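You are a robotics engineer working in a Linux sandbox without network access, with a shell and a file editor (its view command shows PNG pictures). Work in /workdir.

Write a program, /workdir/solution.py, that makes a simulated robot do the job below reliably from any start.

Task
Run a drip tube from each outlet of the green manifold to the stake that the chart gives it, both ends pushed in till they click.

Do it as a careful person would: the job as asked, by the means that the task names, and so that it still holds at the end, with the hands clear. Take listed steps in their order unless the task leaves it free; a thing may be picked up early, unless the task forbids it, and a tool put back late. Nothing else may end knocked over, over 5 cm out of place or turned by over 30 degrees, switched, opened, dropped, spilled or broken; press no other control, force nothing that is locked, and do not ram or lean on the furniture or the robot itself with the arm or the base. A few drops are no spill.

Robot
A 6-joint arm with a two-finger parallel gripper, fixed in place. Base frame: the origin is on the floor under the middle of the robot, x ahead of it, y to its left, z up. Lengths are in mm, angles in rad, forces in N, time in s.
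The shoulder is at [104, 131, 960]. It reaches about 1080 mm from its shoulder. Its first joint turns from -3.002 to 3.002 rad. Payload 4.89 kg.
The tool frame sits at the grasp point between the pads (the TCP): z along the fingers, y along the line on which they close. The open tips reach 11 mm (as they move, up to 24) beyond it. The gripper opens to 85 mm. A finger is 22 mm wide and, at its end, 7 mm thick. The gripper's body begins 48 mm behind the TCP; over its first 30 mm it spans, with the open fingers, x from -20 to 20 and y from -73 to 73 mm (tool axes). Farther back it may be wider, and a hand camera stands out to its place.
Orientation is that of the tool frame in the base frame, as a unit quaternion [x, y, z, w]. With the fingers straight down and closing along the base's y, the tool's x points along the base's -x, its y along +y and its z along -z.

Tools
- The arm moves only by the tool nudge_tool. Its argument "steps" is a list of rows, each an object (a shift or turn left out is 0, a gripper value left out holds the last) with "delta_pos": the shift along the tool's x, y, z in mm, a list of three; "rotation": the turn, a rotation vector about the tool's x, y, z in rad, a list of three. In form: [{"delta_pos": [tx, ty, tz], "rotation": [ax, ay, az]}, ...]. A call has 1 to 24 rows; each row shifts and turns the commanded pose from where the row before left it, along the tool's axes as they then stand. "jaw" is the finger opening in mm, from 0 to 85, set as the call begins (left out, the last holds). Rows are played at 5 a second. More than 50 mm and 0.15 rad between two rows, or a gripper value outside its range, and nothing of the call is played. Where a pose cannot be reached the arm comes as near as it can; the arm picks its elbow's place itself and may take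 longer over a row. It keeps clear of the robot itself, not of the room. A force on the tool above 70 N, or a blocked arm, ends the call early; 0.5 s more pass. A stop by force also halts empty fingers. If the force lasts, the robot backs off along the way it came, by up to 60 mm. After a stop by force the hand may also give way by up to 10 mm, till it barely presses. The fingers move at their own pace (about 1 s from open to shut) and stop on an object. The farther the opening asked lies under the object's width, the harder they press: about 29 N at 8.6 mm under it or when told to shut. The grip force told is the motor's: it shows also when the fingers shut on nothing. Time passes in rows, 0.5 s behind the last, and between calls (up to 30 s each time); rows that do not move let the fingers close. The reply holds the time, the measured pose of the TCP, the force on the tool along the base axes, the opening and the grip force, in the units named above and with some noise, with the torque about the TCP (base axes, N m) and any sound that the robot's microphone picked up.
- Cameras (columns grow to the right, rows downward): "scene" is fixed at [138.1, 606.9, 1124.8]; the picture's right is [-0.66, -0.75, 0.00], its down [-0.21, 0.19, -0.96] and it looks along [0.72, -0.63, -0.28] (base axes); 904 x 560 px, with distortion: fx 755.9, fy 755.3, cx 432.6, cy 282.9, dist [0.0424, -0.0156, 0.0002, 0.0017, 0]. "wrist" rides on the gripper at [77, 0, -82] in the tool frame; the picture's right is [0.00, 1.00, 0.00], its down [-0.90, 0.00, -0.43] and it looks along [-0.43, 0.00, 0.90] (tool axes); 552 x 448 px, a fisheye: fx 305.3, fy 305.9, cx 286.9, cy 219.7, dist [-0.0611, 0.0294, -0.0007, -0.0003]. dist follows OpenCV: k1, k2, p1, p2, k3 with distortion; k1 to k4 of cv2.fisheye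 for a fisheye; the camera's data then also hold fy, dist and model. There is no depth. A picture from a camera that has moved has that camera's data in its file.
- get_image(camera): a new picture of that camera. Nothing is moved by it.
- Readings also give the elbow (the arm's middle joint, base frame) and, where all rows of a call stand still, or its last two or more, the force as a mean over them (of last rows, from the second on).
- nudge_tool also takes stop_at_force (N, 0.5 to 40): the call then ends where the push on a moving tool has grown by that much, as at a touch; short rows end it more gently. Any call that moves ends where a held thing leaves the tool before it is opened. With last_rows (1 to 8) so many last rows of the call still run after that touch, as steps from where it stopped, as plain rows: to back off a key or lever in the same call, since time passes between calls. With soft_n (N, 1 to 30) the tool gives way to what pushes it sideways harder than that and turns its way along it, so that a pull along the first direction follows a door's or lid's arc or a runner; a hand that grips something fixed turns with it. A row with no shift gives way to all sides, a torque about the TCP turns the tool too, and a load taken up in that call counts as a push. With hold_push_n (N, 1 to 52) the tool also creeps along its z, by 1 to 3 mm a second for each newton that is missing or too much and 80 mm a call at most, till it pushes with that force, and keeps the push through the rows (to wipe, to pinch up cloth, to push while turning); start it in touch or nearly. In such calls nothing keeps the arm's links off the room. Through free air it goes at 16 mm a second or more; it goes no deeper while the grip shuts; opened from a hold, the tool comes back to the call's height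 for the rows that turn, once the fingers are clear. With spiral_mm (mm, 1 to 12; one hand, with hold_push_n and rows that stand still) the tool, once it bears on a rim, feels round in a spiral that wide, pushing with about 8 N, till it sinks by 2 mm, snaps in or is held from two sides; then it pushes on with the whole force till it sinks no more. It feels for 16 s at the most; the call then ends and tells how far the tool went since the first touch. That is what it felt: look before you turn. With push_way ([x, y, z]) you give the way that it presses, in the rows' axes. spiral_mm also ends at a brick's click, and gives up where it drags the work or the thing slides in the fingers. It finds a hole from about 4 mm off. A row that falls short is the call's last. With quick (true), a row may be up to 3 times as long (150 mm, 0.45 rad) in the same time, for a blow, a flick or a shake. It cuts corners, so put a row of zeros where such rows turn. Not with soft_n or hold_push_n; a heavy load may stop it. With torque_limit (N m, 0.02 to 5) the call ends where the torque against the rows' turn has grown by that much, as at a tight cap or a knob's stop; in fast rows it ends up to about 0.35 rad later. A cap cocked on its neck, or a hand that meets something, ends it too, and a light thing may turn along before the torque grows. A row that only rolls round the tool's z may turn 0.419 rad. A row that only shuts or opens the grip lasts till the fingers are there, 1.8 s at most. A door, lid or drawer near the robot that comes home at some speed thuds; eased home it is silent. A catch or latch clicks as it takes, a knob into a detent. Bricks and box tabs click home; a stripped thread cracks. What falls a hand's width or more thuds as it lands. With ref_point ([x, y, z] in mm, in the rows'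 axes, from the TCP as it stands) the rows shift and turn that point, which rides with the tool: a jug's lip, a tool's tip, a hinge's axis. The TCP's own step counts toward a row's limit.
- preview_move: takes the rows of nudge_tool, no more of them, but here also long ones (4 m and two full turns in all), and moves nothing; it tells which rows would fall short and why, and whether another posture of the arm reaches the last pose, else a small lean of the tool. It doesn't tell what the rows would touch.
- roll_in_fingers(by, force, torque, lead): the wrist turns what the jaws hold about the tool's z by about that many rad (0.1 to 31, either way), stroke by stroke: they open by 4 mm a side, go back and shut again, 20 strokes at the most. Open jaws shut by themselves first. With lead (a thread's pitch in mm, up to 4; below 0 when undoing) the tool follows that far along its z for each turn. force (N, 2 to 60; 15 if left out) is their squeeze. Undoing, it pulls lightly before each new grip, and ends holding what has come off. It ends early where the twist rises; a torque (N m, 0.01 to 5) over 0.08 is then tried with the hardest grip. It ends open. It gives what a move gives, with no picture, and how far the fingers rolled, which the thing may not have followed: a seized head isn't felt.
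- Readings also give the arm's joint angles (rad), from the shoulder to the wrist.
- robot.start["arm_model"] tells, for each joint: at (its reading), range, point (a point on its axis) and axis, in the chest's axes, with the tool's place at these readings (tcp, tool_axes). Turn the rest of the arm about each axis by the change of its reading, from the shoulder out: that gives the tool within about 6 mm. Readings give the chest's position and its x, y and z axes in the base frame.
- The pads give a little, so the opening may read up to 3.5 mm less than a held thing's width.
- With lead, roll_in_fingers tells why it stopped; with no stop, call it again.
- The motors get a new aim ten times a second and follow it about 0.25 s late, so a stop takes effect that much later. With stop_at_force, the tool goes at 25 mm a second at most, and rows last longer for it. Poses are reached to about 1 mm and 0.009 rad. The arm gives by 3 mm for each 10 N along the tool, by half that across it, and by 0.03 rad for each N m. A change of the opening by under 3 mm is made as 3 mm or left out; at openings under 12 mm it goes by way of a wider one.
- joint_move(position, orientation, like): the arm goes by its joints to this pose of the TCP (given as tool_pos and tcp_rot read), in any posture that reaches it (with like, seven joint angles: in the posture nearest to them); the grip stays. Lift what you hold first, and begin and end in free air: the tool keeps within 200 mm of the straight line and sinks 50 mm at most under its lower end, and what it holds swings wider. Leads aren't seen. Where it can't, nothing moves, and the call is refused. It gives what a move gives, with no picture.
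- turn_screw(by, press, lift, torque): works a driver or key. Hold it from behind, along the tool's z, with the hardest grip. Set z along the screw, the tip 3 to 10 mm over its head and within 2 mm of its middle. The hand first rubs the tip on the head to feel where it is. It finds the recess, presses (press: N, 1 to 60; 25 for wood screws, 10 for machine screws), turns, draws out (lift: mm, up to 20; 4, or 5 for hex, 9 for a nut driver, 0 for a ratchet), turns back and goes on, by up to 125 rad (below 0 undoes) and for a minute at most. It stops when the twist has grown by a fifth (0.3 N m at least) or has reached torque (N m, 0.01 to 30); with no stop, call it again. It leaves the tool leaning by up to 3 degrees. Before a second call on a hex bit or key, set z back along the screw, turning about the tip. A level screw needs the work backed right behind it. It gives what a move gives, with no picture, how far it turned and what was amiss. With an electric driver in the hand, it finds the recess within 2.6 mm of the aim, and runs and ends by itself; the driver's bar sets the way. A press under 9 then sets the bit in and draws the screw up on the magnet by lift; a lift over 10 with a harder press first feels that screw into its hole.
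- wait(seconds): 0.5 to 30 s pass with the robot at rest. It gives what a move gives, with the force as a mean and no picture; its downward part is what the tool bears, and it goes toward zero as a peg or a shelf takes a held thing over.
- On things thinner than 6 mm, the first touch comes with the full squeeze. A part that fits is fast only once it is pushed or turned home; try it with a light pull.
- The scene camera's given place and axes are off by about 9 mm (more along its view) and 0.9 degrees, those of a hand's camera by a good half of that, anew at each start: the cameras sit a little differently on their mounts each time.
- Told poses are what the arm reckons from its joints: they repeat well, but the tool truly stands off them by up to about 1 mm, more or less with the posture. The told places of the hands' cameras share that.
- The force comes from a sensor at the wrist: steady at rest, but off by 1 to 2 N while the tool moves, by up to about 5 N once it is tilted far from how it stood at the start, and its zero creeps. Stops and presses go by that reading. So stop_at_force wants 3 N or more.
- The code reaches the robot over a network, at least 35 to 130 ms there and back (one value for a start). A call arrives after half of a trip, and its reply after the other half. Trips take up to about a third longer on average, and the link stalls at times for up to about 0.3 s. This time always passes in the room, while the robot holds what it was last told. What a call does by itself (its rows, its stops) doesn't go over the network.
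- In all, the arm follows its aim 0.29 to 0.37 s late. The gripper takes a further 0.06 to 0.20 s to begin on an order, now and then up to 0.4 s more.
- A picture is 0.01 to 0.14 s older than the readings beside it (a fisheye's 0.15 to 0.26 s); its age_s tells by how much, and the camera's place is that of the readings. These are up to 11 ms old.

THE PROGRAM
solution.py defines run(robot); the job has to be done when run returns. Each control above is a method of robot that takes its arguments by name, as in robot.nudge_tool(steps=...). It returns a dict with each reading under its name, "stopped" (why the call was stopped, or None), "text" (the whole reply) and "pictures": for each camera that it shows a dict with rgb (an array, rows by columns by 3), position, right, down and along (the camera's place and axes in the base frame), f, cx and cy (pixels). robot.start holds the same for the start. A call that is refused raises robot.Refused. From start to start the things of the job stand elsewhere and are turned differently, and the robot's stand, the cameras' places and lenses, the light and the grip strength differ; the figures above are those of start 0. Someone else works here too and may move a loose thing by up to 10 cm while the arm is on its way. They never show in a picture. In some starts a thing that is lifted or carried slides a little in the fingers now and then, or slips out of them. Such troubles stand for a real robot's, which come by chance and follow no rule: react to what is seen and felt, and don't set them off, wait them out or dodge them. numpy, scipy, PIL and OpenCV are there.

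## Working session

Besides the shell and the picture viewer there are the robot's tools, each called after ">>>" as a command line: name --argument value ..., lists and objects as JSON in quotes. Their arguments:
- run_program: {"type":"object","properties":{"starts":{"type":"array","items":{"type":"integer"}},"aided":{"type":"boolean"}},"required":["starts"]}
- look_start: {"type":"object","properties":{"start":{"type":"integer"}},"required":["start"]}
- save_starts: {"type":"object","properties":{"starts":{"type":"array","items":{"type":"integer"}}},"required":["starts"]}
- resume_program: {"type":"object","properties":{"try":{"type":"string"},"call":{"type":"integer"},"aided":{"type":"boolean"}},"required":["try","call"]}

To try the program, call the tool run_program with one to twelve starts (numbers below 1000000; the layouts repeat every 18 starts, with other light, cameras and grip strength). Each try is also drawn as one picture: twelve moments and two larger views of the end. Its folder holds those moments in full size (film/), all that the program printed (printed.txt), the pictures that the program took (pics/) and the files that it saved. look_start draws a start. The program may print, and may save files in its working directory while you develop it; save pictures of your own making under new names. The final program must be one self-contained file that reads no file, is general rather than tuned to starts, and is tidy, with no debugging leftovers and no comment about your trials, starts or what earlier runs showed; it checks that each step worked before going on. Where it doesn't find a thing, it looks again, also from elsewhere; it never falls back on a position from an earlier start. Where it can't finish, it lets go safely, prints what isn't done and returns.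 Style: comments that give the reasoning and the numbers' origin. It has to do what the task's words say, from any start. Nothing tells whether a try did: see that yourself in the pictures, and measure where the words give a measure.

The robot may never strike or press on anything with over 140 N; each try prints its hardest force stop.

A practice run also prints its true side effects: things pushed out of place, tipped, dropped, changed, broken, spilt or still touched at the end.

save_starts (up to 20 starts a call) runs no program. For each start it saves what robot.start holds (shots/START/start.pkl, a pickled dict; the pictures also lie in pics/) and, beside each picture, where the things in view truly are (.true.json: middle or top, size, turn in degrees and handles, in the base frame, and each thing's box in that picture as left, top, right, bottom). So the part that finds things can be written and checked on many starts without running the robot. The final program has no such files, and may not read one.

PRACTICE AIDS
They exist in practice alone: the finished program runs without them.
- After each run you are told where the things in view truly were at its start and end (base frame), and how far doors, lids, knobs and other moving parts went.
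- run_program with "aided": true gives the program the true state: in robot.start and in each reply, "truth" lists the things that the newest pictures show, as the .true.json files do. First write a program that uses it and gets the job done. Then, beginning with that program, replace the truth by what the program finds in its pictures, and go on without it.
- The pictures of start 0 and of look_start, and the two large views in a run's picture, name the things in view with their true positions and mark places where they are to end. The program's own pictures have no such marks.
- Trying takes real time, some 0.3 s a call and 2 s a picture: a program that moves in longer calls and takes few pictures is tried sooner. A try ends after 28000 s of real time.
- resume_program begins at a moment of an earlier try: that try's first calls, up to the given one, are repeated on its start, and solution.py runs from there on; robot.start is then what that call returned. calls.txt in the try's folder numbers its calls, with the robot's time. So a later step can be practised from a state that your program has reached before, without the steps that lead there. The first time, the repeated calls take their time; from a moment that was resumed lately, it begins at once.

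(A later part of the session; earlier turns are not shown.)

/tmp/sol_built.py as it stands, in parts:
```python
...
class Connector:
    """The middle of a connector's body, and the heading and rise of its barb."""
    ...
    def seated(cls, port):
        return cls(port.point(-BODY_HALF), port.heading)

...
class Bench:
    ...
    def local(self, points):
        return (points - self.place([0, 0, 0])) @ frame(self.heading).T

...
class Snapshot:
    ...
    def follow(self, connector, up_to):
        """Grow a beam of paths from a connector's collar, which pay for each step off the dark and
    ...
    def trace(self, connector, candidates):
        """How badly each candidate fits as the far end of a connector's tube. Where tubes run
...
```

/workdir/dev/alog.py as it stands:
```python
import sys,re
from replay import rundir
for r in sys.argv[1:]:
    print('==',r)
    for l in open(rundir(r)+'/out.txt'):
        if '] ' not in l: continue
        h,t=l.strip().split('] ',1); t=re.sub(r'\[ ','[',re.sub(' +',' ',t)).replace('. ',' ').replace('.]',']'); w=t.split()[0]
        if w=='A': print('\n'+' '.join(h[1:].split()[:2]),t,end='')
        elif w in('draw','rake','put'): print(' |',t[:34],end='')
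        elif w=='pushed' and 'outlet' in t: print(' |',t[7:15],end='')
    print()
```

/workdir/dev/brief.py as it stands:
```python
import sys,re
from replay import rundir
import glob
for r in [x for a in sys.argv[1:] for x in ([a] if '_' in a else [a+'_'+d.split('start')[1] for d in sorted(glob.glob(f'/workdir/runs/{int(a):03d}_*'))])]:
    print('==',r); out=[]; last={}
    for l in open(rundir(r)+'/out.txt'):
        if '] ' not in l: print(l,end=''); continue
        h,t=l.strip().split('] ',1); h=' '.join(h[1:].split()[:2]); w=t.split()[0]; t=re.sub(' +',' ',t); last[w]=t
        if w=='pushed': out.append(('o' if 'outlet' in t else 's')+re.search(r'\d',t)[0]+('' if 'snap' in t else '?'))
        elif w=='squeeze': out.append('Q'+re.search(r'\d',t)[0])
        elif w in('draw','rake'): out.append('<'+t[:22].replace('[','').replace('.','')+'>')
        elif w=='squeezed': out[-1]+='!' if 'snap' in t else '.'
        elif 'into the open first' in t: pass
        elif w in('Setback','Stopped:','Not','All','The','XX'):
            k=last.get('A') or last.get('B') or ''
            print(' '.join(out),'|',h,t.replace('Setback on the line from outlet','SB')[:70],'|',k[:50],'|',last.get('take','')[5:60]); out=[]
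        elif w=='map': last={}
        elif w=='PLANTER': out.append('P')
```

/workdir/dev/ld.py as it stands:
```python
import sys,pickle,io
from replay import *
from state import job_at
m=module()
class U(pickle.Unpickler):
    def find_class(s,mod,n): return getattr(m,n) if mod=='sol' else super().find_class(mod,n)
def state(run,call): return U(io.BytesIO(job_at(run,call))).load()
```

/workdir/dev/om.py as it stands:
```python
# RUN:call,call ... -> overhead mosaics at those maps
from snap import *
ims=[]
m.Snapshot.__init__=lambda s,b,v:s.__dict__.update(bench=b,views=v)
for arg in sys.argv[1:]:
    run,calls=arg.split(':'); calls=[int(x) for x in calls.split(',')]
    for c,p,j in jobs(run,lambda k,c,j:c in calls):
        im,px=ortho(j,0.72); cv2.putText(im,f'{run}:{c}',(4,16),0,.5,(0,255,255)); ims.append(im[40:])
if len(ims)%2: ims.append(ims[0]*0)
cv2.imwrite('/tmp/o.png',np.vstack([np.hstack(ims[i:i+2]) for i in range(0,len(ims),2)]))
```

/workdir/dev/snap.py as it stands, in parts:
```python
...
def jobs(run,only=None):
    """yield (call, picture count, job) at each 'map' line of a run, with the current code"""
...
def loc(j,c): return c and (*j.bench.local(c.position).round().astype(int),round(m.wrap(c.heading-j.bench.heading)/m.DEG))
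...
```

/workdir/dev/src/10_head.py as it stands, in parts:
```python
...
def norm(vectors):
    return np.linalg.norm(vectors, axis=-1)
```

```bash
cd /workdir/dev; python3 brief.py 44 | cut -c1-280; python3 alog.py 44_107 | cut -c1-170
```

```text
== 44_107
<draw 312 179 -46 27> <draw 21 43 -25 123 > o3 s3 o5 s5 o6 s6 <draw 3 0 -93 162 6> | c543 p120 SB 4: the tube is caught. | A [-151. 176. 6.] None -85 0 wait 0 [0, 2, 3] | True 12.8 [-1.48 -0. 1.25] tilt 3 roll 0 collar -19.5
 | c576 p128 SB 4: the tube is caught. | A [-148. 167. 6.] None 315 0 wait 0 [0, 2, 3] | False 12.8 [-0.92 0. -1.61] tilt 4 roll 0 collar -21.5
 | c609 p136 SB 4: the tube is caught. | A [-147. 146. 6.] None 115 0 wait 0 [0, 2, 3] | True 12.8 [ 0.69 -0. -2.16] tilt 4 roll 0 collar -21.75
 | c643 p144 SB 4: the tube is caught. | A [-148. 145. 6.] None 315 0 wait 0 [0, 2, 3] | False 12.8 [ 0.28 0. -1.08] tilt 4 roll 0 collar -21.5
o4 s4 <draw 92 0 -154 141 > | c828 p181 SB 1: the tube is caught. | A [-208. 146. 6.] None -79 0 wait 0 [0, 2] | False 12.8 [ 0.02 -0. -2.24] tilt 4 roll 0 collar -21.0
 | c862 p189 SB 1: the tube is caught. | A [-209. 145. 6.] None 321 0 wait 0 [0, 2] | False 12.8 [-0.18 0. -1.59] tilt 4 roll 0 collar -21.25
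<draw 71 35 -200 111> | c924 p205 SB 1: the tube is caught. | A [-174. 173. 6.] None -83 0 wait 0 [0, 2] | False 12.8 [-0.03 0. -1.45] tilt 4 roll 0 collar -21.5
o1 s1 <draw 62 0 -162 171 > <draw 169 187 -137 -7> | c1149 p250 SB 2: the tube is caught. | A [-237. 110. 6.] None 149 0 wait 1 [1] | False 12.8 [ 0.66 -0. -2.73] tilt 4 roll 0 collar -21.2
 | c1183 p258 SB 2: the tube is caught. | A [-237. 110. 6.] None 349 0 wait 1 [1] | False 12.8 [-0.23 -0. -2.37] tilt 4 roll 0 collar -21.0
<draw 21 35 -234 77 > | c1241 p274 SB 2: the connector sits badly in the fingers. | A [ -51. -341. 6.] [-239. 115. 6.] 314 12 wait 0 [ | True 12.8 [-1.01 -0. 4.15] tilt 14 roll 10 collar -18.5
 | c1272 p282 SB 2: the tube is caught. | A [ -58. -341. 6.] [-236. 115. 6.] 555 32 wait 0 [ | True 12.8 [ 0.46 -0. 2.32] tilt 14 roll 5 collar -19.5
 | c1304 p290 SB 2: the tube is caught. | A [-221. 105. 6.] [-121. -342. 6.] 47 0 wait 1 [0, | False 12.8 [ 0.24 0. -2.25] tilt 4 roll 0 collar -21.25
 | c1322 p295 Not done: no tube has clicked into outlet 2, the stake of line 2. |  | 
== 44_62
 | c57 p25 SB 3: the connector sits badly in the fingers. | A [-75. 169. 6.] [ -88. -283. 6.] 83 0 wait 3 [3,  | True 12.9 [ 0.53 -0. 4.4 ] tilt 4 roll 0 collar -17.75
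o3 s3 o5 s5 o6 s6 <draw 0 0 -47 119 6> <draw 0 0 -112 120 6> o4 s4 <draw 0 0 -28 249 6> o1 s1 o2 s2 | c936 p180 All lines are run, and every end has clicked. |  | 
== 44_70
o3 s3 o5 s5 o6 s6 <draw 0 0 -22 129 6> <draw 0 0 -112 160 6> <draw 0 0 -20 327 6> o4 s4 o1 s1 o2 s2 | c889 p172 All lines are run, and every end has clicked. |  | 
== 44_79
o3 s3 o5 s5 o6 s6 <draw 0 0 -38 92 6]> o4 s4 o1 s1 o2 s2 | c795 p156 All lines are run, and every end has clicked. |  | 
== 44_82
<rake 10 -32 131 3]> <draw 0 0 -45 320 6> | c81 p34 SB 3: the fingers did not get hold of one thing alone. | A [-45. 320. 6.] [-121. -123. 6.] 230 0 wait 3 [3, | True 0.0 [0.75 0. 6.44] tilt 34 roll -15 collar None
<draw 0 0 -72 202 6> | c103 p41 SB 3: the hand was stopped on its way down. | A [-72. 202. 6.] [ -53. -245. 6.] 232 104 wait 3 [ | 
o3 s3 <draw 0 0 -45 323 6> | c286 p78 SB 5: the fingers did not get hold of one thing alone. | A [-45. 324. 6.] [-122. -120. 6.] 205 0 wait 2 [2, | True 0.0 [1.29 0. 6.88] tilt 34 roll -15 collar -18.25
<draw 0 0 -71 202 6> | c308 p85 SB 5: the hand was stopped on its way down. | A [-70. 202. 6.] [ -53. -245. 6.] 207 92 wait 2 [2 | 
o5 s5 <draw 0 0 -47 327 6> | c527 p130 SB 6: the fingers did not get hold of one thing alone. | A [-48. 326. 6.] [-137. -115. 6.] 180 0 wait 1 [1, | True 0.0 [1.14 0. 9.69] tilt 14 roll -20 collar -19.5
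<draw 0 0 -71 201 6> | c549 p137 SB 6: the hand was stopped on its way down. | A [-70. 202. 6.] [ -53. -245. 6.] 182 96 wait 1 [1 | 
<draw 24 43 -71 159 > o6 s6 <draw 0 0 -47 326 6> o4 | c817 p191 SB 4: the hand was stopped on its way down. | B (array([-205., 286., 6.]), 95) [ 4.71 32.22 153. | 
 | c838 p198 SB 4: the hand was stopped on its way down. | B (array([-205., 286., 6.]), 95) [ 4.87 32.09 156. | 
<draw 34 83 -194 205> s4 <draw 4 0 -223 255 6> o1 s1 o2 s2? P Q2! | c1386 p306 All lines are run, and every end has clicked. |  | 
== 44_83
o3 s3 o5 s5 <draw 4 0 -71 240 6> o6 s6? P o4 P s4 P o1 P s1 P o2 P s2 P Q6! | c906 p180 All lines are run, and every end has clicked. |  | 
== 44_85
<draw 0 0 -25 94 6]> o3 s3 o5 s5? P <draw 0 0 -64 229 6> P o6 P s6 P <draw 36 0 -100 200 > P <draw 12 0 -171 201 > P o4 P s4 P <draw 21 0 -118 306 > | c692 p148 SB 1: the hand was stopped on its way down. | A [-116. 306. 6.] [-197. -139. 6.] 244 64 wait 0 [ | 
P | c716 p156 SB 1: the hand was stopped on its way down. | A [-116. 305. 6.] [-197. -140. 6.] 511 64 wait 0 [ | 
P <draw 92 91 -109 225> P <draw 172 0 -144 288> | c769 p173 SB 1: the hand was stopped on its way down. | A [-145. 287. 6.] [-173. -166. 6.] 376 344 wait 0  | 
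P P o1 P s1 P o2 P s2 P Q5! | c1126 p243 All lines are run, and every end has clicked. |  | 
== 44_89
<draw 221 163 -42 43> o3 s3 o5 s5 <draw 59 147 -268 45> <draw 40 99 -265 92 > o6 s6 <draw 100 0 -83 177 > <draw 0 0 -132 190 6> o4 s4 o1 s1 | c883 p171 SB 2: the connector has slid in the fingers. | A [-97. 322. 6.] [-161. -130. 6.] 10 0 wait 0 [0] | True 12.9 [-0.76 0. 0.63] til
o2 s2 | c1032 p197 All lines are run, and every end has clicked. |  | 
== 44_107

c45 p22 A [-2 193 6] [-94 -244 6] 293 None wait 0 [0, 3, 3, 4, 4, 5] | draw 312 179 [-46 27 6] | put down [-130 21 6.5]
c72 p30 A [-6 161 6] None 272 None wait 0 [0, 3, 3, 4, 4, 5] | draw 21 43 [-25 123 6] | put down [-130 157 6.5]
c99 p38 A [-130 199 6] None -12 0 wait 3 [3, 3, 3, 4, 4, 5] | outlet 3
c226 p59 A [-93 165 6] [-175 -311 6] 209 76 wait 2 [2, 2, 3, 3, 4] | put down [-210 -280 6.5]
c261 p67 A [-227 172 6] [-208 -279 6] 98 0 wait 3 [2, 3, 3, 3, 4] | outlet 5
c380 p88 A [-166 250 6] [-185 -206 6] 91 12 wait 2 [1, 2, 2, 3] | outlet 6
c500 p109 A [-93 163 6] None 259 60 wait 0 [0, 2, 3] | draw 3 0 [-93 162 6] | put down [-150 200 6.5]
c527 p117 A [-151 176 6] None -85 0 wait 0 [0, 2, 3] | put down [-150.68 175.48 6.5 ]
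c561 p125 A [-148 167 6] None 315 0 wait 0 [0, 2, 3] | put down [-148.1 166.71 8.48]
c593 p133 A [-147 146 6] None 115 0 wait 0 [0, 2, 3] | put down [-146.94 145.42 8.74]
c627 p141 A [-148 145 6] None 315 0 wait 0 [0, 2, 3] | put down [-148.17 145.3 8.89]
c661 p149 A [-76 317 6] [-163 -131 6] 58 0 wait 2 [0, 0, 0, 0, 2, 3] | outlet 4
c784 p170 A [-154 142 6] None 351 68 wait 0 [0, 2] | draw 92 0 [-154 141 6] | put down [-210 160 6.5]
c812 p178 A [-208 146 6] None -79 0 wait 0 [0, 2] | put down [-208.54 146.44 8.79]
c846 p186 A [-209 145 6] None 321 0 wait 0 [0, 2] | put down [-208.92 145.05 9.03]
c880 p194 A [-208 144 6] None 735 0 wait 0 [0, 2] | draw 71 35 [-200 111 6] | put down [-170 165 6.5]
c908 p202 A [-174 173 6] None -83 0 wait 0 [0, 2] | put down [-173.45 172.86 9.23]
c942 p210 A [-267 205 6] [-84 -205 6] 77 0 wait 2 [0, 0, 2] | outlet 1
c1077 p231 A [-162 170 6] None 148 16 wait 0 [0] | draw 62 0 [-162 171 6] | put down [-230 160 6.5] | put down [-161.84 170.57 6.5 ]
c1106 p239 A [-164 172 6] None 630 60 wait 0 [0] | draw 169 187 [-137 -7 6] | put down [-230 -27 6.5]
c1133 p247 A [-237 110 6] None 149 0 wait 1 [1] | put down [-236.74 109.79 9.6 ]
c1167 p255 A [-237 110 6] None 349 0 wait 1 [1] | put down [-237.39 110.02 9.12]
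c1201 p263 A [-236 111 6] None 715 0 wait 1 [1] | draw 21 35 [-234 77 6] | put down [-230 165 6.5] | put down [-233.56 77.23 6.5 ]
c1229 p271 A [-51 -341 6] [-239 115 6] 314 12 wait 0 [0, 1] | put down [-130 -400 6.5] | put down [-51.22 -340.4 6.5 ]
c1258 p279 A [-58 -341 6] [-236 115 6] 555 32 wait 0 [0, 1] | put down [-58.07 -340.42 6.5 ]
c1288 p287 A [-221 105 6] [-121 -342 6] 47 0 wait 1 [0, 1] | put down [-220.58 104.68 9.33]
```

```bash
cd /workdir/dev; grep -o "^\[c[0-9]* p[0-9]* [0-9]*s\] map" ../runs/044_start107/out.txt | cut -d' ' -f1 | tr -d '[c' | tr '\n' ','; python3 om.py 44_107:45,226,261,380,500,527,561,661; echo
```

```text
45,72,99,156,226,261,315,380,434,500,527,561,593,627,661,715,784,812,846,880,908,942,996,1077,1106,1133,1167,1201,1229,1258,1288,1322,
```

View /tmp/o.png

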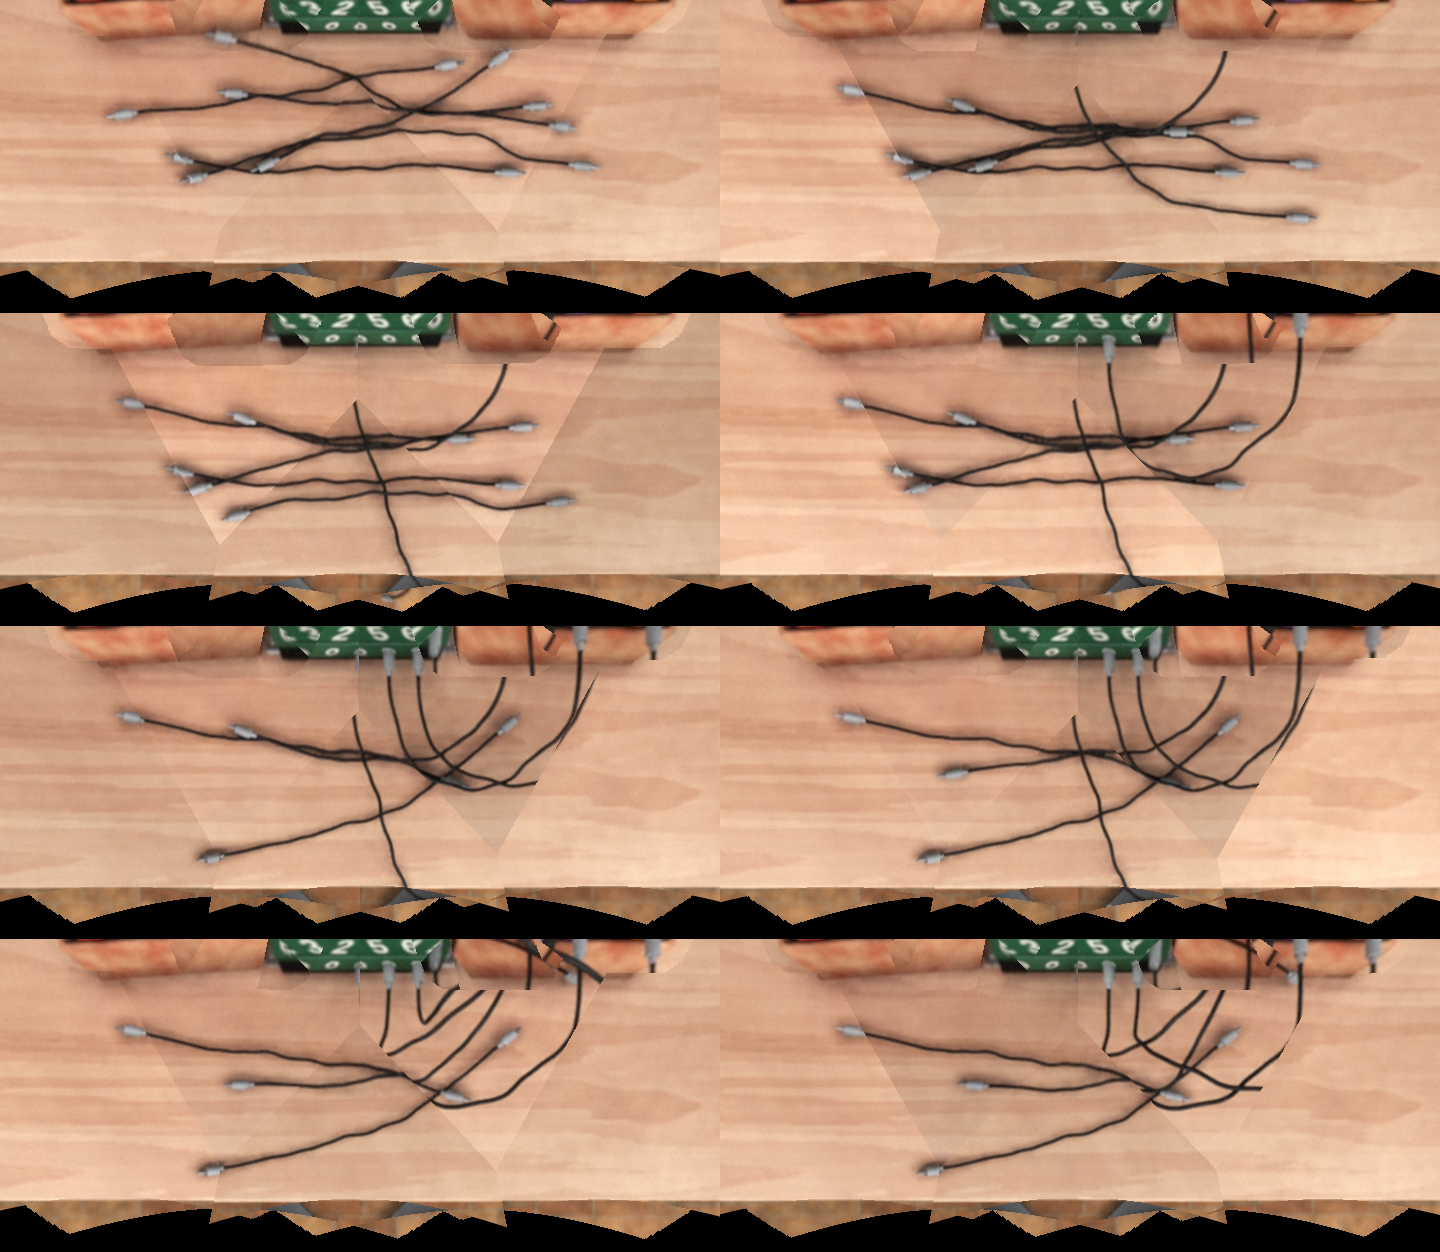

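View /workdir/runs/044_start107/film.png

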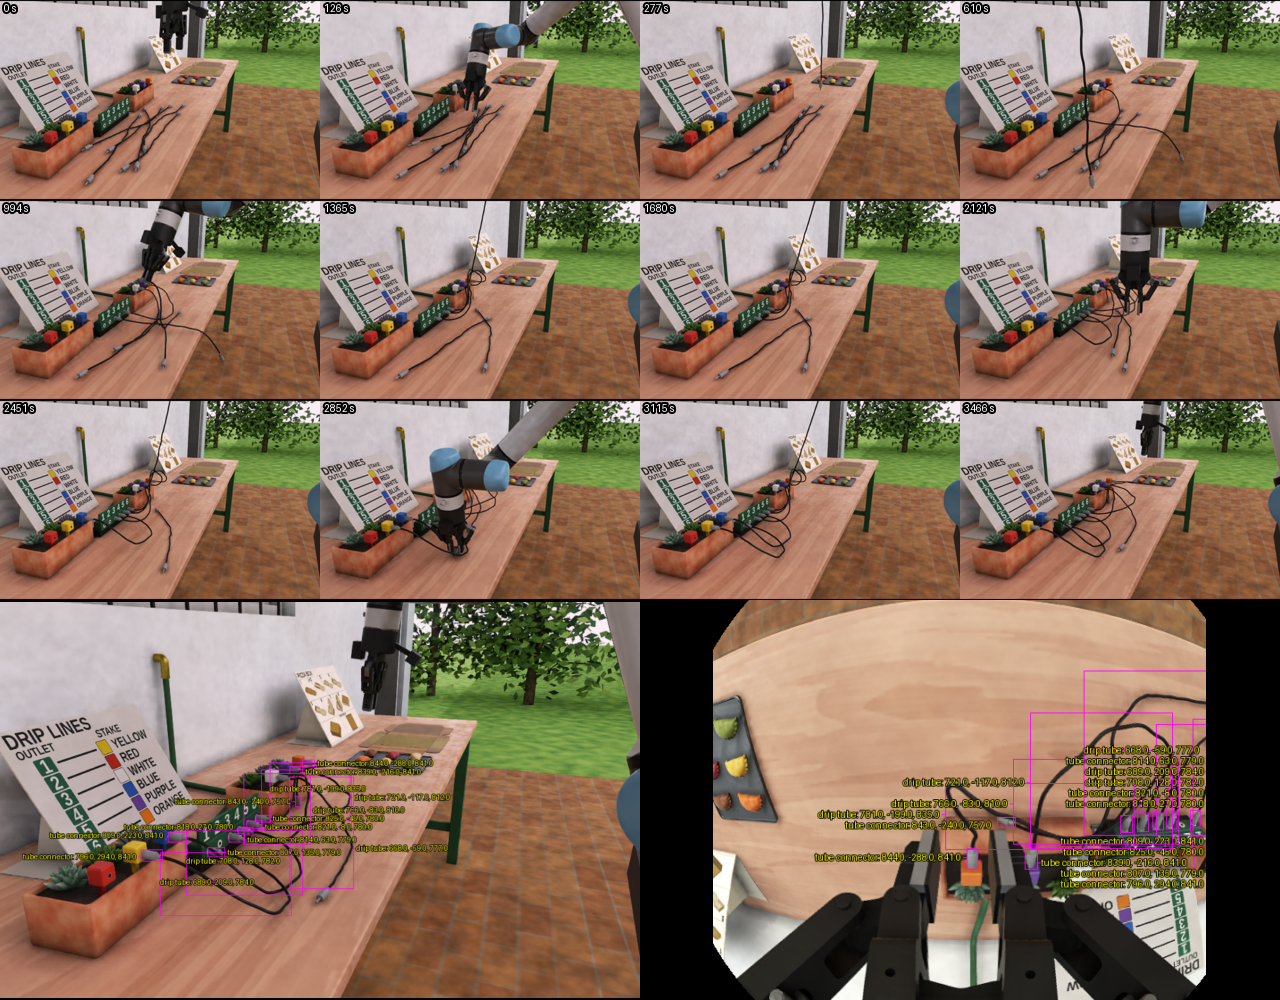

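```bash
cd /workdir/dev; grep "^\[c45 \|^\[c72 \|^\[c99 \|^\[c156 \|^\[c160 \|^\[c226 " ../runs/044_start107/out.txt | cut -c1-520; python3 om.py 44_107:72,99,156,226; grep -h "\] B " ../runs/04[1-4]*/out.txt | python3 -c "
import sys,re,numpy as np
R=[]
for l in sys.stdin:
    m=re.search(r'array\(\[(.*?)\]\), (-?\d+)\) \[(.*)\]',l)
    if m:
        v=[float(x) for x in m[3].split()]; R.append((v[0],v[1] if len(v)>1 else 999,m[1],m[2]))
print(len(R),np.percentile([r[0] for r in R],[50,90,95,99,100]))
for r in sorted(R,key=lambda r:r[1]-r[0])[:10]: print(r)
for r in sorted(R,key=lambda r:-r[0])[:6]: print(r)
"
```

```text
[c45 p22 74s] map  [(-29, -194, 6, -51, 0.97), (-94, -244, 6, -81, 0.96), (-174, 132, 6, 115, 0.96), (-77, 176, 6, 80, 0.96), (-123, -280, 6, -96, 0.96), (-107, 330, 6, 96, 0.96), (-192, 229, 6, 106, 0.96), (-38, -123, 6, -76, 0.96), (-166, 251, 6, 78, 0.95), (-2, 193, 6, 76, 0.95), (-177, -310, 6, -96, 0.95), (-185, -206, 6, -92, 0.95)]
[c45 p22 74s] A [ -2. 193.   6.] [ -94. -244.    6.] 293 None wait 0 [0, 3, 3, 4, 4, 5]
[c72 p30 144s] map  [(-92, 169, 6, 65, 0.97), (-90, -223, 6, -73, 0.96), (-73, 318, 6, 78, 0.96), (-175, 135, 6, 108, 0.96), (-6, 161, 6, 59, 0.96), (-185, -206, 6, -92, 0.95), (-166, 250, 6, 77, 0.95), (-176, -310, 6, -95, 0.95), (-187, 224, 6, 103, 0.95), (-104, -134, 6, -71, 0.94), (-117, -276, 6, -109, 0.77)]
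[c72 p30 144s] A [ -6. 161.   6.] None 272 None wait 0 [0, 3, 3, 4, 4, 5]
[c99 p38 209s] map  [(-90, -222, 6, -73, 0.97), (-92, 169, 6, 66, 0.96), (-175, 135, 6, 108, 0.96), (-73, 318, 6, 78, 0.96), (-187, 225, 6, 103, 0.95), (-185, -206, 6, -92, 0.95), (-166, 251, 6, 77, 0.95), (-130, 199, 6, 87, 0.95), (-176, -310, 6, -95, 0.95), (-106, -134, 6, -69, 0.94), (-113, -262, 6, -104, 0.82)]
[c99 p38 209s] A [-130.  199.    6.] None -12 0 wait 3 [3, 3, 3, 4, 4, 5]
[c156 p48 355s] map snap [(-92, 169, 6, 67, 0.97), (-175, 135, 6, 108, 0.96), (-73, 318, 6, 78, 0.96), (-115, -227, 6, -83, 0.96), (-126, -283, 6, -86, 0.96), (-175, -311, 6, -94, 0.95), (-126, -137, 12, -87, 0.95), (-166, 250, 6, 78, 0.95), (-187, 225, 6, 103, 0.95), (-185, -206, 6, -92, 0.95), (-247, -307, 6, -92, 0.91)]
[c156 p48 355s] B (array([-126., -283.,    6.]), -86) [12.75 20.07 79.21]
[c160 p50 374s] inspect [-125.54 -282.43    7.24] -2.1 0.94 [0.01 0.64 0.74]
[c226 p59 536s] map snap [(-93, 165, 6, 65, 0.96), (-74, 318, 6, 77, 0.96), (-114, -226, 6, -83, 0.96), (-130, -137, 11, -91, 0.96), (-175, 135, 6, 108, 0.96), (-166, 250, 6, 77, 0.95), (-185, -206, 6, -92, 0.95), (-187, 225, 6, 103, 0.95), (-175, -311, 6, -94, 0.95), (-248, -307, 6, -93, 0.91)]
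[c226 p59 536s] A [-93. 165.   6.] [-175. -311.    6.] 209 76 wait 2 [2, 2, 3, 3, 4]
197 [ 3.19   6.544  8.412 19.944 45.95 ]
(4.06, 4.67, '-162., -315.,    6.', '-73')
(3.32, 4.78, '-225., -308.,    6.', '-83')
(6.79, 9.04, '-148.,  310.,    6.', '75')
(3.79, 8.66, '-220.,  299.,    6.', '76')
(4.97, 11.69, '-205.,  286.,    6.', '95')
(12.75, 20.07, '-126., -283.,    6.', '-86')
(4.63, 15.62, '-192., -383.,    6.', '-76')
(5.92, 17.5, '-187.,  314.,    6.', '88')
(2.44, 14.2, '-155., -317.,    6.', '-50')
(4.42, 16.21, '-229., -305.,    6.', '-83')
(45.95, 70.31, '-217.,  319.,    6.', '88')
(32.04, 69.47, '-232., -306.,    6.', '-83')
(19.44, 44.19, '-224., -307.,    6.', '-83')
(12.75, 20.07, '-126., -283.,    6.', '-86')
(9.69, 61.12, '-196., -380.,    6.', '-78')
(9.67, 28.06, '-197., -320.,    6.', '-84')
```

View /tmp/o.png

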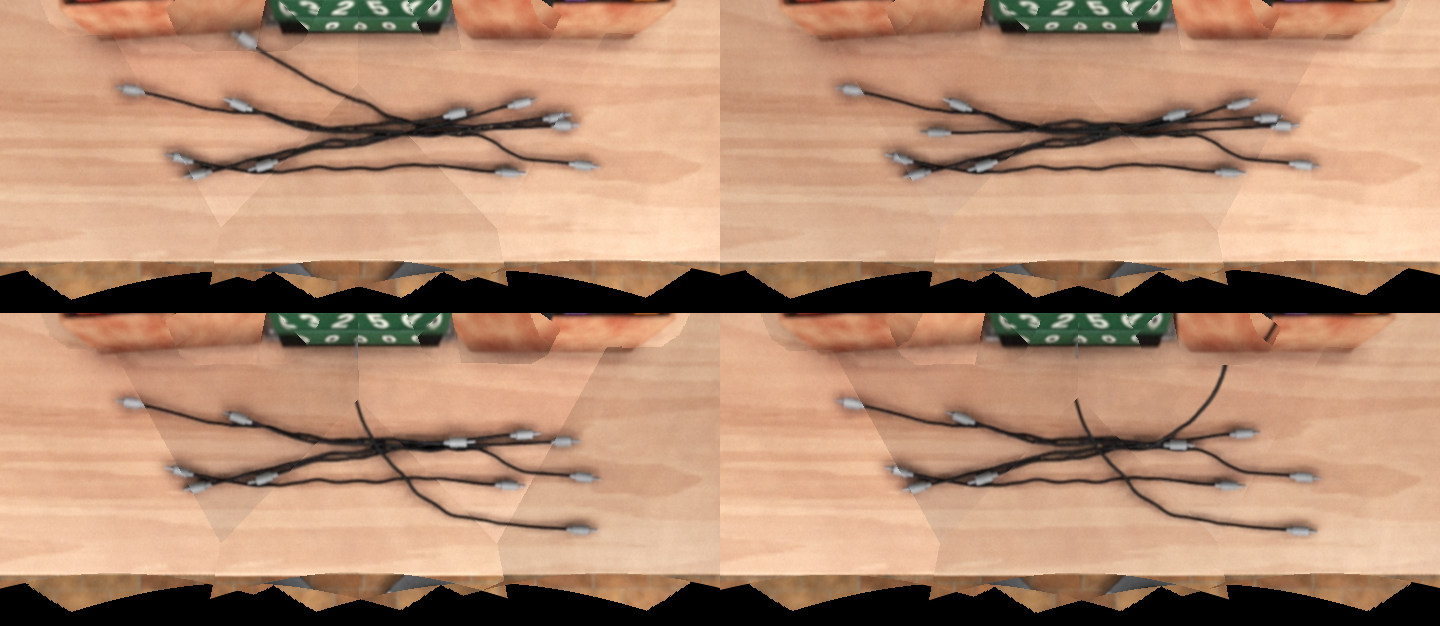

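```bash
cd /workdir/dev; cat > t_b107.py <<'E'
from snap import *
m.print=lambda *a,**k:None
for c,p,j in jobs('44_107',lambda k,c,j:c==156):
    s=j.snapshot; b=j.bench; seated=m.Connector.seated(b.outlets[2]); C=[seated]+s.loose
    M=np.array([s.trace(x,C) for x in C])
    for x,r in zip(C,M): print(loc(j,x),np.minimum(r,99).round())
    true=min(s.loose,key=lambda x:m.norm(b.local(x.position)-[-247,-307,6]))
    for x in (seated,true):
        print(loc(j,x))
        for length,paths,ways,costs in s.follow(x,440):
            if length%32==0: print('  ',length,b.local(paths[0,-1]).round(),costs[[0,-1]].round(1),len(costs))
    cv2.imwrite('/tmp/o.png',np.vstack([np.hstack([v.rgb[...,::-1] for v in s.views[1:4]]),np.hstack([(255*v.dark*v.clear).astype(np.uint8)[...,None].repeat(3,2) for v in s.views[1:4]])]))
E
python3 t_b107.py
```

```text
(-11, 18, 40, 0) [99. 99. 99. 99. 79. 13.  8. 99. 99. 99. 99. 94.]
(-92, 169, 6, 67) [99. 99. 99. 99.  9.  2.  5. 99. 99. 99. 31. 99.]
(-175, 135, 6, 108) [99. 99. 99. 99. 34.  5.  3. 99. 99. 99. 77. 93.]
(-73, 318, 6, 78) [99. 99. 99. 99. 62. 99. 99.  3. 99. 99. 71. 99.]
(-115, -227, 6, -83) [99.  8. 36. 67. 99. 99. 99. 99.  3.  2. 99. 99.]
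(-126, -283, 6, -86) [99.  2.  5. 99. 99. 99. 99. 99. 36. 10. 99. 99.]
(-175, -311, 6, -94) [99.  5.  3. 99. 99. 99. 99. 99. 99. 60. 99. 99.]
(-126, -137, 12, -87) [99. 99. 99.  3. 99. 99. 99. 99. 13. 43. 99. 99.]
(-166, 250, 6, 78) [99. 99. 99. 99.  3. 39. 99. 13. 99. 99. 25. 99.]
(-187, 225, 6, 103) [99. 99. 99. 99.  2. 10. 60. 34. 99. 99. 25. 99.]
(-185, -206, 6, -92) [99. 12. 60. 55. 99. 99. 99. 99.  5.  5. 99. 99.]
(-247, -307, 6, -92) [99. 17.  7. 99. 99. 99. 99. 99. 99. 99. 99. 99.]
(-11, 18, 40, 0)
   32.0 [-61.  15.  39.] [1.1 3.6] 700
   64.0 [-91.   6.  31.] [2.4 4.8] 700
   96.0 [-120.   -6.   25.] [3.5 6. ] 700
   128.0 [-145.  -25.   19.] [3.7 4.4] 700
   160.0 [-130.  -59.    2.] [3.9 4.4] 700
   192.0 [-129.  -91.    2.] [3.9 4.3] 700
   224.0 [-132. -123.    2.] [4.  4.6] 700
   256.0 [-134. -154.   10.] [4.1 5.3] 700
   288.0 [-126. -186.    2.] [4.2 5.1] 700
   320.0 [-124. -218.    2.] [4.4 5.8] 700
   352.0 [-124. -250.    2.] [4.5 6.2] 700
   384.0 [-121. -268.    2.] [6.  7.1] 700
   416.0 [-169. -298.    9.] [7.4 8.8] 700
(-247, -307, 6, -92)
   32.0 [-242. -257.    2.] [0.5 3.7] 700
   64.0 [-241. -225.    2.] [0.6 3.9] 700
   96.0 [-237. -194.    2.] [1.2 4.2] 700
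   128.0 [-231. -162.    2.] [2.  4.7] 700
   160.0 [-226. -131.    2.] [2.6 5.7] 700
   192.0 [-210. -103.    2.] [3.3 6.3] 700
   224.0 [-195.  -75.    7.] [4.  6.7] 700
   256.0 [-171.  -55.   10.] [4.5 6.7] 700
   288.0 [-150.  -31.   16.] [5.5 7.4] 700
   320.0 [-128.   -9.   16.] [5.6 6.4] 700
   352.0 [-121.   21.    2.] [5.8 6.5] 700
   384.0 [-121.   55.    2.] [5.9 6.6] 700
   416.0 [-115.   85.    2.] [6.  6.7] 700
```

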